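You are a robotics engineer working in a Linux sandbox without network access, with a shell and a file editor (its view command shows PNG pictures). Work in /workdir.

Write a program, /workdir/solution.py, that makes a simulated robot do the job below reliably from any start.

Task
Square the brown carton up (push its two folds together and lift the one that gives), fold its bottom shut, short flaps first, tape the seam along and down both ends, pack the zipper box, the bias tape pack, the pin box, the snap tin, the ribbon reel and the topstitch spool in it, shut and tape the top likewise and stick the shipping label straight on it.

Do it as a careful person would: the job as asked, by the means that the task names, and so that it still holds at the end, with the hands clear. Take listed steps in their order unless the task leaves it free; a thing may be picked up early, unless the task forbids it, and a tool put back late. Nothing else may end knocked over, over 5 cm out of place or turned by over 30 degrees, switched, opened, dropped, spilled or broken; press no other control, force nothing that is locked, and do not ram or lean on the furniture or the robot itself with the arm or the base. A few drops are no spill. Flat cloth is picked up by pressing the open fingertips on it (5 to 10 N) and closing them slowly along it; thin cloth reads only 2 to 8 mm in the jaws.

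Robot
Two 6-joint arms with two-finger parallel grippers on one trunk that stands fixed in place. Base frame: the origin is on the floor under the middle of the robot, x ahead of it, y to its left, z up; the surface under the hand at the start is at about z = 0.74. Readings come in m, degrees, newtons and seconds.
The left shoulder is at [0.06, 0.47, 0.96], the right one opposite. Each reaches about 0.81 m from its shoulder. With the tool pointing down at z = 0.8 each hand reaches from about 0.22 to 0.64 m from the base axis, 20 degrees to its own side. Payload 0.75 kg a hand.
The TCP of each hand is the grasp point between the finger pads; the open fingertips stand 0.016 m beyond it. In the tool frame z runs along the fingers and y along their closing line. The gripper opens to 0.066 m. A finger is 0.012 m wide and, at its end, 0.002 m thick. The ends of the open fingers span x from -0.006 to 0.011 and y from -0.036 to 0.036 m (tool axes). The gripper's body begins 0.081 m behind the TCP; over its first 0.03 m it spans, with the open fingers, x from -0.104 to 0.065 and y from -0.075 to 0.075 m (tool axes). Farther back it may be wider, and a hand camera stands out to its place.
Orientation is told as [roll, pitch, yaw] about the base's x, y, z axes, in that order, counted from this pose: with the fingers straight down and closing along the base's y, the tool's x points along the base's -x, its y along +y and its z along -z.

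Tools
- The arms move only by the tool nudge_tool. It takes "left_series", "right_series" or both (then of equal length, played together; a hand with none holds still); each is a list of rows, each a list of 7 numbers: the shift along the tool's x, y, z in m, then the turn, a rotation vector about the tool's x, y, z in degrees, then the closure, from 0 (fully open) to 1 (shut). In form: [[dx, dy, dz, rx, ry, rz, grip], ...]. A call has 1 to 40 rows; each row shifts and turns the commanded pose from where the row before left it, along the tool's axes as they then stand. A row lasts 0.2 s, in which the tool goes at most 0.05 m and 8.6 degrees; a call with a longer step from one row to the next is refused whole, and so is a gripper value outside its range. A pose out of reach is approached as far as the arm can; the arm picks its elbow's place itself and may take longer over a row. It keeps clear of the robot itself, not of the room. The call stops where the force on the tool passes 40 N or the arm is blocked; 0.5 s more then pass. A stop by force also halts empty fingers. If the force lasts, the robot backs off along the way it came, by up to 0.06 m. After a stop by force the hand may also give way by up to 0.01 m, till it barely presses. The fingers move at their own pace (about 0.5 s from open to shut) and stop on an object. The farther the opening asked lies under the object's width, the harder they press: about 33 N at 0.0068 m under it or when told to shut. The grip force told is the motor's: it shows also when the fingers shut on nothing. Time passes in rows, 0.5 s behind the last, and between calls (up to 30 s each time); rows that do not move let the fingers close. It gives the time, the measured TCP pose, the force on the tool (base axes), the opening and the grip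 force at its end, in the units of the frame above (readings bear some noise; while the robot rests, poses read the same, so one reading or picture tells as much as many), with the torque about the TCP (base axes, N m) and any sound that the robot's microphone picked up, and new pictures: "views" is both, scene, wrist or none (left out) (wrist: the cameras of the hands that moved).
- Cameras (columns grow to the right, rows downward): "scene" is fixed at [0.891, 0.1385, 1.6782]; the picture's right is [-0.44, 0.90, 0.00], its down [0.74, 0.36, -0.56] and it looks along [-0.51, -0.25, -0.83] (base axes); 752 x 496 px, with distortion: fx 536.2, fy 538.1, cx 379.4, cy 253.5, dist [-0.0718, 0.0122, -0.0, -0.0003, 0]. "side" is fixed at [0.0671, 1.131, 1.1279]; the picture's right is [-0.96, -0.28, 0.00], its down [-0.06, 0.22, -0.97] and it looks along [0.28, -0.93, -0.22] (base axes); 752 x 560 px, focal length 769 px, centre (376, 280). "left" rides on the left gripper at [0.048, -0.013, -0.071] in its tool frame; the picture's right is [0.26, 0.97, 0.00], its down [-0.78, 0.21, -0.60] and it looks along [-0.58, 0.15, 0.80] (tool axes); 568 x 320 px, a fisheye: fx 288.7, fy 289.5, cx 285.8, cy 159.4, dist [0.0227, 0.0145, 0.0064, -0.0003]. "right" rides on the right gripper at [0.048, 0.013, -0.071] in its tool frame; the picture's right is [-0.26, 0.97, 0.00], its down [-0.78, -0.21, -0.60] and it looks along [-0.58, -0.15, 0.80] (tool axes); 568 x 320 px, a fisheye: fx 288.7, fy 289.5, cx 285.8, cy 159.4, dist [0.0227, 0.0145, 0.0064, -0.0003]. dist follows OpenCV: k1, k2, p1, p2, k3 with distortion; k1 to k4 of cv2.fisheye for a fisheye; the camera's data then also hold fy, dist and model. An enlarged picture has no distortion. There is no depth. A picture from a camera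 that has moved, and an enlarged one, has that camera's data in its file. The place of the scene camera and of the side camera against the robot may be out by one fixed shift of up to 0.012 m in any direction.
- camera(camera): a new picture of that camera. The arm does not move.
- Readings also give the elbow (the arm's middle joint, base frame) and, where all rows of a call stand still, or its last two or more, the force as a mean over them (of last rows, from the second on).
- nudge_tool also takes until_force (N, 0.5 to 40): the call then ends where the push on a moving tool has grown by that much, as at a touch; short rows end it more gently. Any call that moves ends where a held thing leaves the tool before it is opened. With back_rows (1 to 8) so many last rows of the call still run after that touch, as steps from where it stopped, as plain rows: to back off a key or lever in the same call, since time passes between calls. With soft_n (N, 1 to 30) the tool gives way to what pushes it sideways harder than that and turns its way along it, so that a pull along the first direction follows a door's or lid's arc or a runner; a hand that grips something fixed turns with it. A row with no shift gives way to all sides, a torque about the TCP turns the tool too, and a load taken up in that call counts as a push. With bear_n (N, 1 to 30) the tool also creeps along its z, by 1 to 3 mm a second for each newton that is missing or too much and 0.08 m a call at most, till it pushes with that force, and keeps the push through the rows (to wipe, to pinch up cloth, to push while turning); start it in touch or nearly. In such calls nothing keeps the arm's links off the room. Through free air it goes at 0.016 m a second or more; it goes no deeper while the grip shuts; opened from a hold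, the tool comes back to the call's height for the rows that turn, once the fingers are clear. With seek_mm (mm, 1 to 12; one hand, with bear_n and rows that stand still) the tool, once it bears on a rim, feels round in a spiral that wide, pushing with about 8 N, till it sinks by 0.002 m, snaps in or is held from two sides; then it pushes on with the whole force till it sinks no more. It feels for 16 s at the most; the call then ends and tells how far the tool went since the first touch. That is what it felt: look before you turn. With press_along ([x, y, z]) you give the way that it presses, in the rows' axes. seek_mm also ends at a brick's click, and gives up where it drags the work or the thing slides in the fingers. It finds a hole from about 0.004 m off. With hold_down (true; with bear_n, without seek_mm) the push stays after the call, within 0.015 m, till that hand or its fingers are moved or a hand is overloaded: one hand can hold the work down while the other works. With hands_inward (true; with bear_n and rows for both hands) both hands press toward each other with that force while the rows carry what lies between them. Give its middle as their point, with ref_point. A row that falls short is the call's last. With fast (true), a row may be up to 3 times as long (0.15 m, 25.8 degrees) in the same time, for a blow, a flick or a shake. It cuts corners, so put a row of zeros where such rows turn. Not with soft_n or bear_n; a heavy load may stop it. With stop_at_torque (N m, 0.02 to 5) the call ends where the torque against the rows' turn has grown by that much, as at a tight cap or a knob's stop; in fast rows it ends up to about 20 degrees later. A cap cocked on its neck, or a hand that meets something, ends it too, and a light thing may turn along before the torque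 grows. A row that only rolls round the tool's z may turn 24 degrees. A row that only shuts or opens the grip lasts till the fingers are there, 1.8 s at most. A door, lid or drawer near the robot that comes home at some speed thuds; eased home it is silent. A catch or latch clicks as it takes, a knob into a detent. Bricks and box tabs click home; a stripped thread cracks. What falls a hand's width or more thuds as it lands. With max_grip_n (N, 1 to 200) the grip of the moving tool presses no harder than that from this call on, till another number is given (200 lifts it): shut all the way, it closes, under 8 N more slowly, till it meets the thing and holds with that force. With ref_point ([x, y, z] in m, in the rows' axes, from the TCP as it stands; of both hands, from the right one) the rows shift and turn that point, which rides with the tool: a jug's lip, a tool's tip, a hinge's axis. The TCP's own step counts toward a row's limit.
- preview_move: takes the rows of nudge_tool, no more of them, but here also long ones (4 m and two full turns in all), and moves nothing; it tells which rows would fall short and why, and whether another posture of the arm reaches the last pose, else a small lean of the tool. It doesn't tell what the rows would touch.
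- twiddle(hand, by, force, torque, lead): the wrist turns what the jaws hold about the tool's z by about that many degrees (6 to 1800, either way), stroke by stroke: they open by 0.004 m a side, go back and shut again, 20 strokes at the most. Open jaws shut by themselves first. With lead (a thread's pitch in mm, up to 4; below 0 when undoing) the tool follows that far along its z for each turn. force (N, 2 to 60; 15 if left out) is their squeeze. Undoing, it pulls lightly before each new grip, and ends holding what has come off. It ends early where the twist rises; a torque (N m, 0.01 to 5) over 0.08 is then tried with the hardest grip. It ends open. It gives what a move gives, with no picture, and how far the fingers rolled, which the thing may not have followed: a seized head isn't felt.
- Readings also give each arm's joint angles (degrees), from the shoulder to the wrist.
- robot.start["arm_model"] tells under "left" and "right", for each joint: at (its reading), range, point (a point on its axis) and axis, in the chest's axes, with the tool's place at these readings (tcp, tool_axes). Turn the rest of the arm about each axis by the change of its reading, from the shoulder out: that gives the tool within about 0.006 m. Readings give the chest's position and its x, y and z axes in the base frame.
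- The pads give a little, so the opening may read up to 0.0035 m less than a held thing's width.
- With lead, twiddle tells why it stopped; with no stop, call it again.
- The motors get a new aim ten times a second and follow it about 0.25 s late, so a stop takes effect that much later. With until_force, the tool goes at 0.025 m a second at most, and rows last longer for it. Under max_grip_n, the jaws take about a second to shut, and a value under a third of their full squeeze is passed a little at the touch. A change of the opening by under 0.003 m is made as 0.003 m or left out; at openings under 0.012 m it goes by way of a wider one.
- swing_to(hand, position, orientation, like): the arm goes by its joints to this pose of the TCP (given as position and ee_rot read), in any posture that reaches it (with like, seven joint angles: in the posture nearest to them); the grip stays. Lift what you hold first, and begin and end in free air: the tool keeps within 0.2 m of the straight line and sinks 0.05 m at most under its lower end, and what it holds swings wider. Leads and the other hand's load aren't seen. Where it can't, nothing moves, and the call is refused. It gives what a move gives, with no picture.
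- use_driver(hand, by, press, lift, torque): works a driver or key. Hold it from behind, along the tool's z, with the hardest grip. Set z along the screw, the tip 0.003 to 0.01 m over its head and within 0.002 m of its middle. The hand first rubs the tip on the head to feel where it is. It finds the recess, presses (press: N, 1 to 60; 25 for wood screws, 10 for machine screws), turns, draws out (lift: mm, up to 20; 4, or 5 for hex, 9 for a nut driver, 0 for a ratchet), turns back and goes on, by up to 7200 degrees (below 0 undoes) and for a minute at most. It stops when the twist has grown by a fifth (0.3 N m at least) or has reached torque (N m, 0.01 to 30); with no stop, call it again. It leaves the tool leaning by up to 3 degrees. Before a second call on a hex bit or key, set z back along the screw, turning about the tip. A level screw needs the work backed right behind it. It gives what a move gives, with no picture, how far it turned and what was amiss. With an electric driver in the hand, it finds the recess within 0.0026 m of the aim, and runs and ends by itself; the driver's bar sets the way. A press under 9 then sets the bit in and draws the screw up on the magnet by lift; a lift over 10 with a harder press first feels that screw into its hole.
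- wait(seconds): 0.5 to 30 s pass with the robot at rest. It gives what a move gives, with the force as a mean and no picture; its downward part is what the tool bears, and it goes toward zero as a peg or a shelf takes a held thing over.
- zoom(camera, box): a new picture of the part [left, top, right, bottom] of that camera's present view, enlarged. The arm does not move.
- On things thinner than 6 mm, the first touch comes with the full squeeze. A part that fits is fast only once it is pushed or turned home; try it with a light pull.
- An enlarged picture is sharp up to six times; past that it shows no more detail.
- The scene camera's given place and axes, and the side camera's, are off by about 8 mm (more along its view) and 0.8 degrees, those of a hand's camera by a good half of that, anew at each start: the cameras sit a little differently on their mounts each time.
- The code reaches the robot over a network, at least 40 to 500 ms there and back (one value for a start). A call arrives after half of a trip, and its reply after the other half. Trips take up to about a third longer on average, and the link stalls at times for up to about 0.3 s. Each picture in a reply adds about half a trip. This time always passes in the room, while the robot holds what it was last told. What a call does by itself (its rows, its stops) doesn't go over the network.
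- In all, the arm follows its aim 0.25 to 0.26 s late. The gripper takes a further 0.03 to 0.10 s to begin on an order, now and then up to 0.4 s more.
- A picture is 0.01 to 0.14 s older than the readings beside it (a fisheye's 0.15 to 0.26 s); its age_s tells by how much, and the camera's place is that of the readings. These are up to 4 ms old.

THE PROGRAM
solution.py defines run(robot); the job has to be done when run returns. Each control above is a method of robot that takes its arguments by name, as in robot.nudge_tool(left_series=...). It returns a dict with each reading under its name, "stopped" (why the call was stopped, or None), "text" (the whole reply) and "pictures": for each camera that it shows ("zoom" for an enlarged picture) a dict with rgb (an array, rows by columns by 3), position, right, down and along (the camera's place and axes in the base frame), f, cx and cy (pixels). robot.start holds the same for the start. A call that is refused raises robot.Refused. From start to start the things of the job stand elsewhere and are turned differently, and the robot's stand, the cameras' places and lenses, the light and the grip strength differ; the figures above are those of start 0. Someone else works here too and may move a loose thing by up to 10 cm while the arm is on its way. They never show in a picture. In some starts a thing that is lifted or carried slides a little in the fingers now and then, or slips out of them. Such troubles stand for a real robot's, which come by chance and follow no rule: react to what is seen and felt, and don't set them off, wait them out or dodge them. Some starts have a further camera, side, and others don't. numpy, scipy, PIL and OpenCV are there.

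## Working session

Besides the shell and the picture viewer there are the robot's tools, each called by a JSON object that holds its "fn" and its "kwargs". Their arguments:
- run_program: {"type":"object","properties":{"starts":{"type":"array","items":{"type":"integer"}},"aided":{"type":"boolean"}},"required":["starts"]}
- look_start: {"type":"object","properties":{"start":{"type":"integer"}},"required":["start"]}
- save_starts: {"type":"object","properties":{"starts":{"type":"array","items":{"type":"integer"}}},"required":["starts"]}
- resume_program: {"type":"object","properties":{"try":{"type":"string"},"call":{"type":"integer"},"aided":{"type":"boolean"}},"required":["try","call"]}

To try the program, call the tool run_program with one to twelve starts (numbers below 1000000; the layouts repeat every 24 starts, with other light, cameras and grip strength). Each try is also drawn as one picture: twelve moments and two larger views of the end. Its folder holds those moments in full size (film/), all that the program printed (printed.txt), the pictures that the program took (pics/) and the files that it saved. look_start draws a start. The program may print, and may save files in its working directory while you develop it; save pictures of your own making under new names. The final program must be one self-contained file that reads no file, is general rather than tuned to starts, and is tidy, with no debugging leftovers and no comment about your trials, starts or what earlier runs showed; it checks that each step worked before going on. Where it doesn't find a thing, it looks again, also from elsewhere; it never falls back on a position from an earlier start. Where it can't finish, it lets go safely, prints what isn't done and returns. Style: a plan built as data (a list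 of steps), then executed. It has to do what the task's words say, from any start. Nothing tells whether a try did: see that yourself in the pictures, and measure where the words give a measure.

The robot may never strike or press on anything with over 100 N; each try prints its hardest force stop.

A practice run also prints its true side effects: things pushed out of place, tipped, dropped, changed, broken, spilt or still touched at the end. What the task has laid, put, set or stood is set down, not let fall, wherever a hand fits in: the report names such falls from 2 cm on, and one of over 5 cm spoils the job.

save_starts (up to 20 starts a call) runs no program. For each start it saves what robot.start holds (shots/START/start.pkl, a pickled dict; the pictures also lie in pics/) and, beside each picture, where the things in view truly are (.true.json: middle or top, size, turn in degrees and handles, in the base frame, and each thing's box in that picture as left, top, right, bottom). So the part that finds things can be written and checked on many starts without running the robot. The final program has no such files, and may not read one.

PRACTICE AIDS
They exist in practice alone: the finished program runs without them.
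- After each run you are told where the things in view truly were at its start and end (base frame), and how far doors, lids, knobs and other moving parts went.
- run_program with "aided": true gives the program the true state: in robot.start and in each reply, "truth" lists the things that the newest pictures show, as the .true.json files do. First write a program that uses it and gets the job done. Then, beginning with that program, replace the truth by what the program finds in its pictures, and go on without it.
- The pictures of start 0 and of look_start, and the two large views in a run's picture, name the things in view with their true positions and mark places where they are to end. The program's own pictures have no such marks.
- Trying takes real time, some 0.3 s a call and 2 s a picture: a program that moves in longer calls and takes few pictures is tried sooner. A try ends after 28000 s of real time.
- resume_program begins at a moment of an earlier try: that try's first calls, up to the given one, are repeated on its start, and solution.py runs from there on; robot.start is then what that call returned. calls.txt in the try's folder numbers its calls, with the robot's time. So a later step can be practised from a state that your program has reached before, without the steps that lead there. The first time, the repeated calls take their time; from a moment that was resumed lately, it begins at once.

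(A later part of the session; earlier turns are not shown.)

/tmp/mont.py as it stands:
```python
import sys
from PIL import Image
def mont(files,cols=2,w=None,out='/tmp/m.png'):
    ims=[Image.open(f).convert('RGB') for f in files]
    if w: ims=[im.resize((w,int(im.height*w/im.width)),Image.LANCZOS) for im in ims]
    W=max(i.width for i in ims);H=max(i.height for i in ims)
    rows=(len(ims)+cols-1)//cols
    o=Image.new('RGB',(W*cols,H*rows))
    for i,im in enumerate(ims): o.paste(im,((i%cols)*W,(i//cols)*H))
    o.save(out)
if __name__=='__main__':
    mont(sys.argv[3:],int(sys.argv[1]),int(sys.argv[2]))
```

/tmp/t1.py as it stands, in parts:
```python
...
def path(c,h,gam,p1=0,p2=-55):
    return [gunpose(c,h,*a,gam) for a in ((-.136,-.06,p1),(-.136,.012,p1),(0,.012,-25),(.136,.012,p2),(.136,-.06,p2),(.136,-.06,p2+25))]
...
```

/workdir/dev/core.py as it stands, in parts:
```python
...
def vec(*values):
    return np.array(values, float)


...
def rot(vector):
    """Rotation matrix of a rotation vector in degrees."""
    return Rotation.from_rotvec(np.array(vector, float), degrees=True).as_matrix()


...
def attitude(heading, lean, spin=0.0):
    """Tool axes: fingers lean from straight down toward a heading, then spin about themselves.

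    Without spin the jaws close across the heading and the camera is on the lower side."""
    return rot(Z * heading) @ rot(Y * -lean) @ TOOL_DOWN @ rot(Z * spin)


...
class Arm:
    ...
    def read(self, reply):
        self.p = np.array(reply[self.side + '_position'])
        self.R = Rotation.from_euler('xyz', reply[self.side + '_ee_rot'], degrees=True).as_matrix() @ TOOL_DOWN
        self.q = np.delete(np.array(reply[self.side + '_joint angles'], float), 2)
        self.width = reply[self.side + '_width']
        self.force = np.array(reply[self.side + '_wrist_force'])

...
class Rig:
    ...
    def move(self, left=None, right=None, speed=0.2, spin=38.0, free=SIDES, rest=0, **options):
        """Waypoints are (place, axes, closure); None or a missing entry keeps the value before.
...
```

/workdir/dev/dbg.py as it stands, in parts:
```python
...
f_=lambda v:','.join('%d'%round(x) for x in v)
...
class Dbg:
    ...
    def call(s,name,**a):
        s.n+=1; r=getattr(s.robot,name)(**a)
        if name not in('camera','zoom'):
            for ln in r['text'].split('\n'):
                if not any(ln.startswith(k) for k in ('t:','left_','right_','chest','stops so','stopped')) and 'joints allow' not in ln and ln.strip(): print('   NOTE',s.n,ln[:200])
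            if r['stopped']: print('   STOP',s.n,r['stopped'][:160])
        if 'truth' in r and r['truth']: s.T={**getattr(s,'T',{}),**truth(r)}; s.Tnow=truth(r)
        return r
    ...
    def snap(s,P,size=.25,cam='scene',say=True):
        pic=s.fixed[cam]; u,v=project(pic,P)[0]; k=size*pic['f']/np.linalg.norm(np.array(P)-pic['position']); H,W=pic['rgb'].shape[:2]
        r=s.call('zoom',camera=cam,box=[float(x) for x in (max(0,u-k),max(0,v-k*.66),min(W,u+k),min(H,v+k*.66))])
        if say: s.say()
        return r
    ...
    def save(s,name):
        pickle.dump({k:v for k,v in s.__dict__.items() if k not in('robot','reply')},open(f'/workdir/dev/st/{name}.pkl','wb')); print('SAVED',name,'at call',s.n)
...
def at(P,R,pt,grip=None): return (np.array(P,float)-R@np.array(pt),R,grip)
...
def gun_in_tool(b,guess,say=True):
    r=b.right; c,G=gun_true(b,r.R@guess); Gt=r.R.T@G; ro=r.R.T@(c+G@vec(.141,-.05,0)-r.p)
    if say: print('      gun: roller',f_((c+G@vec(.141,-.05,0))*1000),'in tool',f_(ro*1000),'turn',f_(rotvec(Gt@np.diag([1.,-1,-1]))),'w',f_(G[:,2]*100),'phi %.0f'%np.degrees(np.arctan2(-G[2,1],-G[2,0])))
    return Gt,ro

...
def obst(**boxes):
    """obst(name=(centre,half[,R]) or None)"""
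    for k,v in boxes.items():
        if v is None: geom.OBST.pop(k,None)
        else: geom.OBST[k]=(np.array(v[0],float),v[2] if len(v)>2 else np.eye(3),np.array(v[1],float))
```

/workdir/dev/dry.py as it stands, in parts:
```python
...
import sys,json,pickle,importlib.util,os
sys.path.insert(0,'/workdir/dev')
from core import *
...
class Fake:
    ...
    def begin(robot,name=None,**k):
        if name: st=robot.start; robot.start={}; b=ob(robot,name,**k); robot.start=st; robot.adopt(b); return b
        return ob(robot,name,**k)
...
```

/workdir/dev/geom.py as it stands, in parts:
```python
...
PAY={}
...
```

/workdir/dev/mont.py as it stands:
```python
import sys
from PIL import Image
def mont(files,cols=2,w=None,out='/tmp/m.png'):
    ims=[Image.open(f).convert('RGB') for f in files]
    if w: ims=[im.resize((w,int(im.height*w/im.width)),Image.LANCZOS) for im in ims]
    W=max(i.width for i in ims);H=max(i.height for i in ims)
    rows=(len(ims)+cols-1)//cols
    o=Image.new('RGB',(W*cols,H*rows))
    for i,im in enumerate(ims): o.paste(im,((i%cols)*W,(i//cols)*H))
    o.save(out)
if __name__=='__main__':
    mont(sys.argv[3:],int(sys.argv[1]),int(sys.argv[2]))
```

View /tmp/m.png

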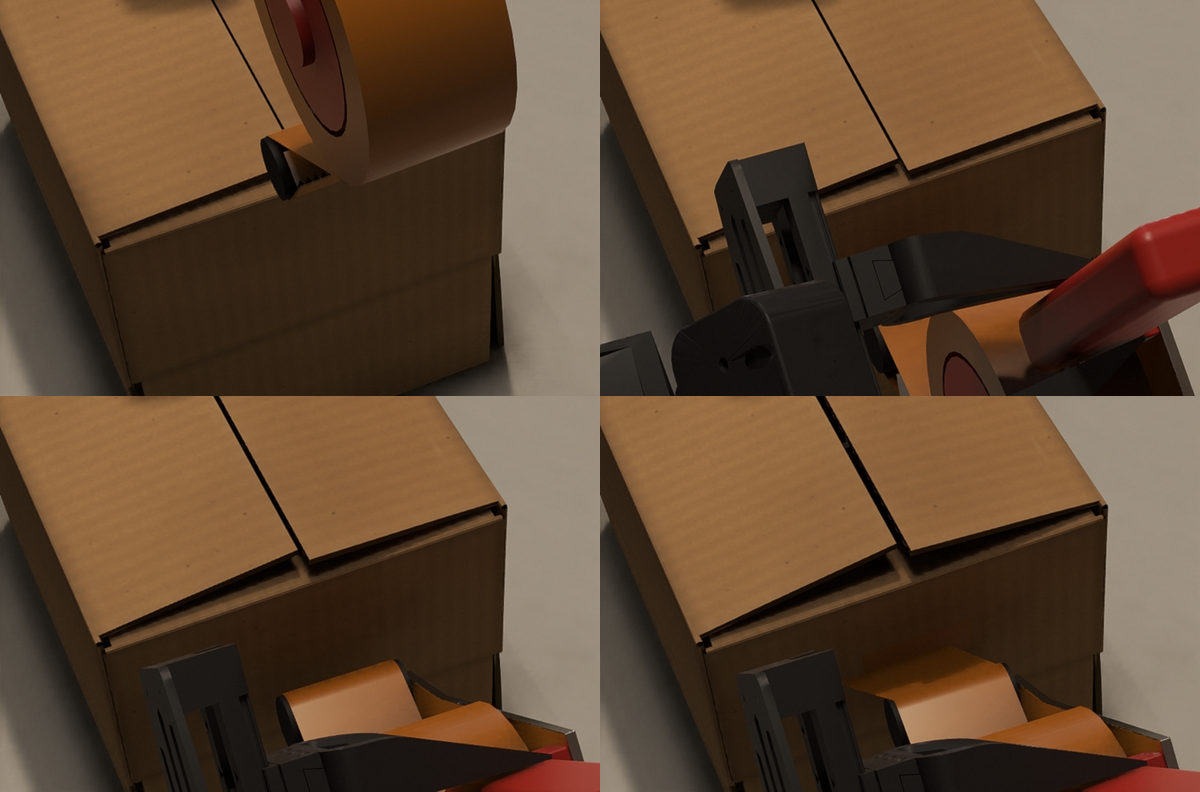

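```bash
cd /workdir
cat > solution.py <<'EOF'
import sys
sys.path.insert(0,'/workdir/dev')
from dbg import *
tip=vec(0,0,.016); H=50
GRIP=vec(-.05,-.017,-.005); ROLLER=vec(.141,-.05,0); NOSE=vec(.153,-.05,-.029); GT=np.diag([1.,-1,-1]); UP=rot(Z*-90)@rot(Y*90)
def run(robot):
    b=begin(robot,'top1'); L,Rr=b.left,b.right; Rr.weight=.6
    geom.PAY['right']=(geom.GUN-GRIP)@GT
    C=rot(Z*-37); c=vec(.453,-.136,.934); b.ro=vec(.203,.03,-.005)
    obst(tube=(c-Z*.1,(.124,.089,.1),C))
    def ro(x,z,phi=-10): return at(c+C@vec(x,0,z),C@rot(Y*phi)@UP@b.Gt.T,b.ro)
    def rep(t,cam=True):
        print(t,'roller',f_(C.T@(Rr.p+Rr.R@b.ro-c)*1000),end=' '); b.rep('right',t,None,b.ro,q=True)
        if cam: b.snap(c+C@vec(-.05,0,0),.2); gun_in_tool(b,b.Gt)
    RL=attitude(-90,50,0)
    b.move(left=[at(c+C@vec(-.05,0,.04),None if 0 else L.goal[1],tip,0),at(c+C@vec(-.04,.06,.04),RL,tip,1)],speed=.08); b.snap(c,.2)
    b.move(left=at(c+C@vec(-.02,.062,-.035),RL,tip,1),speed=.05,free=()); b.rep('left','anchor',None,tip)
    b.move(right=[ro(-.06,.002,-25),ro(-.115,.002,-45)],speed=.04,free=()); rep('end')
    b.save('top2')
    b.move(right=[ro(-.124,0,-55),ro(-.126,-.012,-60),ro(-.118,-.025,-62),ro(-.116,-.06,-62)],speed=.03,free=()); rep('leg'); b.rep('left','anchor',None,tip)
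    b.save('leg2')
    for phi in (-50,-40,-30):
        b.move(right=ro(-.12,-.06,phi),speed=.03,spin=15,free=()); rep(str(phi),False)
    b.move(right=ro(-.17,-.06,-35),speed=.05,free=()); rep('off',False)
    b.move(right=ro(-.17,.06,-20),speed=.1,free=()); rep('up')
    b.call('camera',camera='side') if 'side' in b.fixed else None
EOF
python3 dev/dry.py 23 2>&1 | grep -v gun: | tail -12
```

```text
   near [16] l.cube/tube=14@0/11 l.tip/tube=-9@1/11 l.finger/tube=3@1/11
   near [17] l.tip/tube=-30@7/8 l.finger/tube=-20@7/8 l.rail/tube=11@7/8
   near [20] r.pay/tube=-2@22/23
   near [23] r.pay/tube=-5@5/7
-50 roller -120,0,-60    near [23] r.pay/tube=-10@5/6
-40 roller -120,0,-60    near [23] r.pay/tube=-15@5/6
-30 roller -120,0,-60    near [24] r.pay/tube=-8@0/7
dry ok, t=28
```

{"fn": "resume_program", "kwargs": {"try": "050_start23", "call": 136, "aided": true}}

```text
start 23: the program ran to its end; ended at 317 s after 14 calls; force stops 0; side effects: parcel back bottom is still touched; parcel gun is still touched; picture: runs/053_start23/film.png
truly, at the start (base frame, m): brown carton middle [0.477, -0.055, 0.742], turned -90.0 degrees; zipper box middle [0.337, 0.163, 0.754], turned -59.0 degrees; brown carton inside top [0.432, -0.055, 0.828], turned -90.0 degrees; bias tape pack middle [0.474, 0.132, 0.751], turned 70.0 degrees; pin box middle [0.558, 0.334, 0.752], turned 9.0 degrees; snap tin middle [0.445, 0.342, 0.755], turned 91.0 degrees; ribbon reel middle [0.467, 0.267, 0.754], turned 104.0 degrees; topstitch spool middle [0.377, 0.316, 0.768], turned 40.0 degrees; shipping label middle [0.672, 0.21, 0.815], turned -90.0 degrees; brown carton left bottom flap middle [0.387, -0.02, 0.749], turned to 0.0 degrees (shut 90.0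, open 0.0); brown carton front bottom flap middle [0.383, -0.055, 0.742], turned to 0.0 degrees (shut 90.0, open 0.0); brown carton back bottom flap middle [0.383, -0.225, 0.752], turned to 0.0 degrees (shut 90.0, open 0.0); brown carton left wall middle [0.477, -0.02, 0.749], turned to 2.0 degrees (shut 90.0, open 0.0); brown carton right bottom flap middle [0.387, -0.26, 0.745], turned to -0.0 degrees (shut 90.0, open 0.0); brown carton back wall middle [0.477, -0.225, 0.752], turned to 178.0 degrees (shut 90.0, open 0.0); brown carton right wall middle [0.477, -0.26, 0.745], turned to 2.0 degrees (shut 90.0, open 0.0)
truly, at the end (base frame, m): brown carton middle [0.402, -0.2, 0.876], turned -37.0 degrees; zipper box middle [0.337, 0.163, 0.754], turned -59.0 degrees; brown carton inside top [0.454, -0.131, 0.921], turned -37.0 degrees; bias tape pack middle [0.472, 0.162, 0.751], turned 80.0 degrees; pin box middle [0.558, 0.334, 0.752], turned 9.0 degrees; snap tin middle [0.445, 0.342, 0.755], turned 91.0 degrees; ribbon reel middle [0.467, 0.267, 0.754], turned 104.0 degrees; topstitch spool middle [0.377, 0.316, 0.768], turned 40.0 degrees; shipping label middle [0.672, 0.21, 0.815], turned -90.0 degrees; brown carton back bottom flap middle [0.486, -0.1, 0.927], turned to 90.4 degrees (shut 90.0, open 0.0); brown carton back wall middle [0.512, -0.066, 0.876], turned to 92.3 degrees (shut 90.0, open 0.0); red tape gun middle [0.312, -0.024, 1.142], turned -39.0 degrees; brown carton left bottom flap middle [0.393, -0.087, 0.92], turned to 94.7 degrees (shut 90.0, open 0.0); brown carton front bottom flap middle [0.428, -0.166, 0.927], turned to 90.3 degrees (shut 90.0, open 0.0); brown carton right bottom flap middle [0.521, -0.18, 0.919], turned to 96.2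 degrees (shut 90.0, open 0.0); brown carton left wall middle [0.36, -0.059, 0.876], turned to 87.7 degrees (shut 90.0, open 0.0)
truly, parts that move: brown carton left bottom flap turns from 90 (shut) to 0 (open) degrees: 0 at the start, 0 to 94.7 on the way, 94.7 at the end; brown carton front bottom flap turns from 90 (shut) to 0 (open) degrees: 0 at the start, 0 to 90.4 on the way, 90.3 at the end; brown carton back bottom flap turns from 90 (shut) to 0 (open) degrees: 0 at the start, 0 to 90.4 on the way, 90.4 at the end; brown carton left wall turns from 90 (shut) to 0 (open) degrees: 2 at the start, 2 to 87.7 on the way, 87.7 at the end; brown carton right bottom flap turns from 90 (shut) to 0 (open) degrees: -0 at the start, -0 to 96.2 on the way, 96.2 at the end; brown carton back wall turns from 90 (shut) to 0 (open) degrees: 178 at the start, 92.3 to 178 on the way, 92.3 at the end; brown carton right wall turns from 90 (shut) to 0 (open) degrees: 2 at the start, 2 to 2 on the way, 2 at the end
   [138] T carton(400,-203,876 yaw -37.0 tilt 90) gun(485,-163,1089 yaw -40.0 tilt 89)  bb=90 fb=90 lb=94 lw=87 rb=96
[139]anchor l p=478,-81,938 e=3,-6,39 r=-3,-2,1 F=-3,2,15 w=0
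   NOTE 140 heard: rip, rip
end roller -117,1,-1 [140]end r p=360,-65,933 e=-1,2,-3 r=0,0,0 F=-1,-4,-4 w=22 q=74,2,121,32,-39,-69
   [141] T carton(402,-201,876 yaw -37.0 tilt 90) gun(302,-17,1073 yaw -35.0 tilt 90)  bb=90 fb=90 lb=94 lw=87 rb=96
      gun: roller 356,-55,939 in tool 193,33,1 turn -2,1,-3 w -57,-82,0 phi -46
SAVED top2 at call 141
   NOTE 142 heard: snap
leg roller -121,1,-64 [142]leg r p=357,-62,870 e=-4,4,-4 r=0,1,0 F=-2,2,-2 w=22 q=81,18,122,32,-57,-78
   [143] T carton(402,-201,876 yaw -37.0 tilt 90) gun(267,8,984 yaw -34.0 tilt 90)  bb=90 fb=90 lb=94 lw=87 rb=96
      gun: roller 349,-47,872 in tool 189,36,2 turn -2,0,-2 w -56,-83,0 phi -61
[143]anchor l p=480,-81,938 e=5,-6,39 r=-4,-2,1 F=-2,1,16 w=0
SAVED leg2 at call 143
-50 roller -123,0,-69 [144]-50 r p=355,-63,865 e=-2,1,-9 r=0,1,0 F=-1,5,-7 w=22 q=77,13,124,30,-52,-67
-40 roller -125,0,-68 [145]-40 r p=353,-61,866 e=-4,3,-8 r=0,1,0 F=0,5,-6 w=22 q=72,8,125,25,-48,-55
-30 roller -130,1,-61 [146]-30 r p=350,-57,873 e=-7,7,-1 r=1,1,1 F=-2,7,-4 w=22 q=68,4,126,19,-44,-41
off roller -171,1,-64 [147]off r p=317,-32,870 e=-1,1,-4 r=0,0,0 F=-1,-4,-3 w=22 q=78,9,122,33,-48,-57
up roller -170,1,55 [148]up r p=318,-33,989 e=1,1,-5 r=0,0,0 F=0,1,-6 w=22 q=70,-6,112,44,-24,-61
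   [149] T carton(402,-200,876 yaw -37.0 tilt 90) gun(312,-24,1142 yaw -39.0 tilt 89)  bb=90 fb=90 lb=94 lw=87 rb=96
      gun: roller 310,-25,992 in tool 196,40,-4 turn -1,3,-1 w -59,-81,2 phi -19
```

```bash
cd /workdir; d=$(ls -d runs/*/ | tail -1); python3 dev/mont.py 2 700 $(ls $d/pics/*.png | tail -5)
```

```text
(no output)
```

View /tmp/m.png

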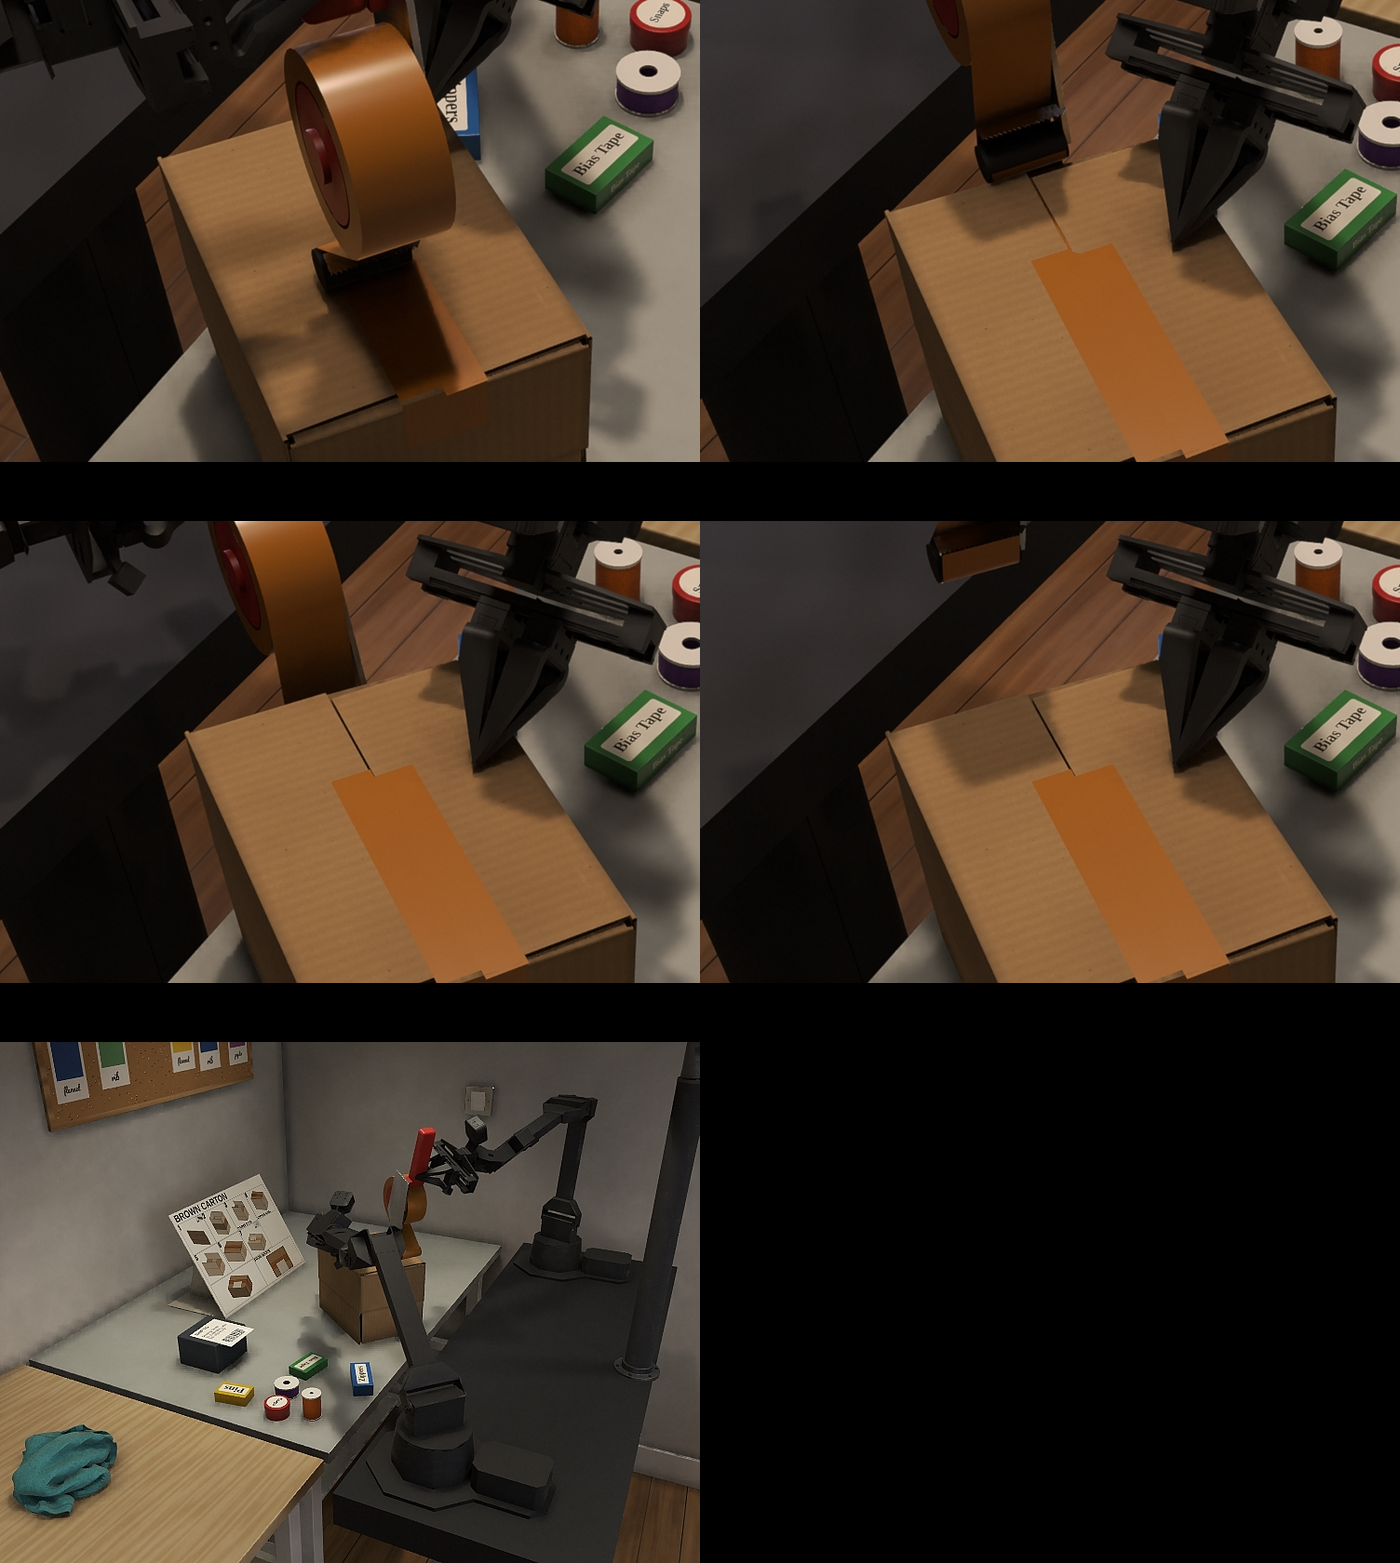

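```bash
cd /workdir
python3 - <<'EOF'
s=open('solution.py').read()
a=s.index("    b.move(left=[at(")
s=s[:a]+'''    b.move(left=[at(c+C@vec(-.05,0,.04),L.goal[1],tip,0),at(c+C@vec(-.04,.06,.04),RL,tip,1)],speed=.08)
    b.move(left=at(c+C@vec(-.02,.062,-.045),RL,tip,1),speed=.05,free=()); b.rep('left','anchor',None,tip)
    b.move(right=[ro(.01,-.006,-14),ro(-.05,-.012,-25),ro(-.1,-.014,-42)],speed=.04,free=()); rep('end')
    b.save('top2')
    b.move(right=[ro(-.115,-.014,-52),ro(-.12,-.018,-58),ro(-.108,-.03,-62),ro(-.104,-.065,-62)],speed=.03,free=()); rep('leg',False); b.rep('left','anchor',None,tip)
    b.save('leg2')
    for phi in (-50,-40,-30):
        b.move(right=ro(-.108,-.065,phi),speed=.03,spin=15,free=()); rep(str(phi),False)
    b.move(right=ro(-.17,-.06,-35),speed=.05,free=()); rep('off',False)
    b.move(right=ro(-.19,.1,-10),speed=.1,free=()); rep('up')
    b.move(left=[at(c+C@vec(-.02,.07,.05),RL,tip,1),(vec(.42,.25,1.05),RL)],speed=.1,free=())
    b.snap(c-Z*.05,.2,'side')
'''
open('solution.py','w').write(s)
EOF
python3 dev/dry.py 23 2>&1 | grep -v gun: | tail -12
```

```text
   near [16] l.cube/tube=14@0/11 l.tip/tube=-9@1/11 l.finger/tube=3@1/11
   near [17] l.tip/tube=-30@7/9 l.finger/tube=-20@7/9 l.rail/tube=5@8/9
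   near [18] r.pay/tube=14@25/31
   near [20] r.pay/tube=-14@23/24
leg roller -104,0,-65    near [23] r.pay/tube=-17@5/7
-50 roller -108,0,-65    near [23] r.pay/tube=-22@5/6
-40 roller -108,0,-65    near [23] r.pay/tube=-27@5/6
-30 roller -108,0,-65    near [24] r.pay/tube=-19@0/8
   near [26] l.rail/tube=7@0/22 l.tip/tube=-29@0/22 l.finger/tube=-19@0/22
dry ok, t=34
```

{"fn": "resume_program", "kwargs": {"try": "050_start23", "call": 136, "aided": true}}

```text
start 23: the program ran to its end; ended at 322 s after 13 calls; force stops 0; side effects: parcel gun is still touched; picture: runs/054_start23/film.png
truly, at the start (base frame, m): brown carton middle [0.477, -0.055, 0.742], turned -90.0 degrees; zipper box middle [0.337, 0.163, 0.754], turned -59.0 degrees; brown carton inside top [0.432, -0.055, 0.828], turned -90.0 degrees; bias tape pack middle [0.474, 0.132, 0.751], turned 70.0 degrees; pin box middle [0.558, 0.334, 0.752], turned 9.0 degrees; snap tin middle [0.445, 0.342, 0.755], turned 91.0 degrees; ribbon reel middle [0.467, 0.267, 0.754], turned 104.0 degrees; topstitch spool middle [0.377, 0.316, 0.768], turned 40.0 degrees; shipping label middle [0.672, 0.21, 0.815], turned -90.0 degrees; brown carton left bottom flap middle [0.387, -0.02, 0.749], turned to 0.0 degrees (shut 90.0, open 0.0); brown carton front bottom flap middle [0.383, -0.055, 0.742], turned to 0.0 degrees (shut 90.0, open 0.0); brown carton back bottom flap middle [0.383, -0.225, 0.752], turned to 0.0 degrees (shut 90.0, open 0.0); brown carton left wall middle [0.477, -0.02, 0.749], turned to 2.0 degrees (shut 90.0, open 0.0); brown carton right bottom flap middle [0.387, -0.26, 0.745], turned to -0.0 degrees (shut 90.0, open 0.0); brown carton back wall middle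 [0.477, -0.225, 0.752], turned to 178.0 degrees (shut 90.0, open 0.0); brown carton right wall middle [0.477, -0.26, 0.745], turned to 2.0 degrees (shut 90.0, open 0.0)
truly, at the end (base frame, m): brown carton middle [0.41, -0.206, 0.876], turned -35.0 degrees; zipper box middle [0.337, 0.163, 0.754], turned -59.0 degrees; brown carton inside top [0.46, -0.135, 0.921], turned -35.0 degrees; bias tape pack middle [0.472, 0.162, 0.751], turned 80.0 degrees; pin box middle [0.558, 0.334, 0.752], turned 9.0 degrees; snap tin middle [0.445, 0.342, 0.755], turned 91.0 degrees; ribbon reel middle [0.467, 0.267, 0.754], turned 104.0 degrees; topstitch spool middle [0.377, 0.316, 0.768], turned 40.0 degrees; shipping label middle [0.672, 0.21, 0.815], turned -90.0 degrees; red tape gun middle [0.317, -0.029, 1.185], turned -58.0 degrees; brown carton left bottom flap middle [0.398, -0.093, 0.92], turned to 94.7 degrees (shut 90.0, open 0.0); brown carton left wall middle [0.364, -0.066, 0.876], turned to 87.7 degrees (shut 90.0, open 0.0); brown carton front bottom flap middle [0.435, -0.171, 0.927], turned to 90.3 degrees (shut 90.0, open 0.0); brown carton back bottom flap middle [0.491, -0.104, 0.927], turned to 90.4 degrees (shut 90.0, open 0.0); brown carton back wall middle [0.516, -0.069, 0.876], turned to 92.3 degrees (shut 90.0, open 0.0); label feeder middle [0.698, 0.21, 0.777], turned -90.0 degrees
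truly, parts that move: brown carton left bottom flap turns from 90 (shut) to 0 (open) degrees: 0 at the start, 0 to 94.7 on the way, 94.7 at the end; brown carton front bottom flap turns from 90 (shut) to 0 (open) degrees: 0 at the start, 0 to 90.4 on the way, 90.3 at the end; brown carton back bottom flap turns from 90 (shut) to 0 (open) degrees: 0 at the start, 0 to 90.4 on the way, 90.4 at the end; brown carton left wall turns from 90 (shut) to 0 (open) degrees: 2 at the start, 2 to 87.7 on the way, 87.7 at the end; brown carton right bottom flap turns from 90 (shut) to 0 (open) degrees: -0 at the start, -0 to 96.2 on the way, 96.2 at the end; brown carton back wall turns from 90 (shut) to 0 (open) degrees: 178 at the start, 92.3 to 178 on the way, 92.3 at the end; brown carton right wall turns from 90 (shut) to 0 (open) degrees: 2 at the start, 2 to 2 on the way, 2 at the end
[138]anchor l p=479,-82,938 e=4,-8,49 r=-4,-2,0 F=-2,2,18 w=0
   NOTE 139 heard: rip, rip, rip, rip, rip
end roller -94,3,-3 [139]end r p=380,-77,931 e=7,-1,11 r=0,-2,0 F=-1,-4,1 w=22 q=70,1,123,26,-40,-63
   [140] T carton(402,-200,876 yaw -37.0 tilt 90) gun(321,-33,1074 yaw -36.0 tilt 90)  bb=90 fb=90 lb=94 lw=87 rb=96
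      gun: roller 376,-73,941 in tool 193,27,-3 turn -3,2,-5 w -59,-81,0 phi -47
SAVED top2 at call 140
   NOTE 141 heard: rip, rip, rip
leg roller -110,2,-69 [141]leg r p=366,-68,865 e=-4,5,-4 r=1,1,1 F=-3,2,-2 w=22 q=79,18,124,29,-58,-76
[141]anchor l p=481,-83,938 e=6,-8,49 r=-5,-2,0 F=-2,2,18 w=0
SAVED leg2 at call 141
-50 roller -110,0,-74 [142]-50 r p=365,-69,860 e=-2,2,-9 r=0,1,0 F=-2,4,-7 w=22 q=75,13,125,26,-53,-64
-40 roller -114,0,-71 [143]-40 r p=362,-68,863 e=-5,3,-6 r=0,1,1 F=-1,5,-5 w=22 q=70,8,126,22,-48,-53
-30 roller -122,2,-65 [144]-30 r p=357,-61,869 e=-10,10,0 r=1,1,2 F=-4,8,-2 w=22 q=66,4,127,15,-45,-38
off roller -171,1,-63 [145]off r p=317,-33,871 e=-1,1,-3 r=0,0,0 F=0,-4,-3 w=22 q=78,9,122,33,-48,-57
   NOTE 146 heard: snap
up roller -190,2,96 [146]up r p=303,-20,1030 e=2,2,-4 r=0,0,0 F=-1,1,-6 w=22 q=67,-8,106,58,-17,-65
   [147] T carton(410,-206,876 yaw -35.0 tilt 90) gun(316,-29,1181 yaw -61.0 tilt 86)  bb=90 fb=90 lb=94 lw=87 rb=96
      gun: roller 286,-20,1035 in tool 196,42,-15 turn -2,6,0 w -59,-81,7 phi -8
   [149] T carton(410,-206,876 yaw -35.0 tilt 90) gun(317,-29,1185 yaw -58.0 tilt 87)  bb=90 fb=90 lb=94 lw=87
```

```bash
cd /workdir; d=$(ls -d runs/*/ | tail -1); python3 dev/mont.py 2 700 $(ls $d/pics/*.png | tail -3)
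```

```text
(no output)
```

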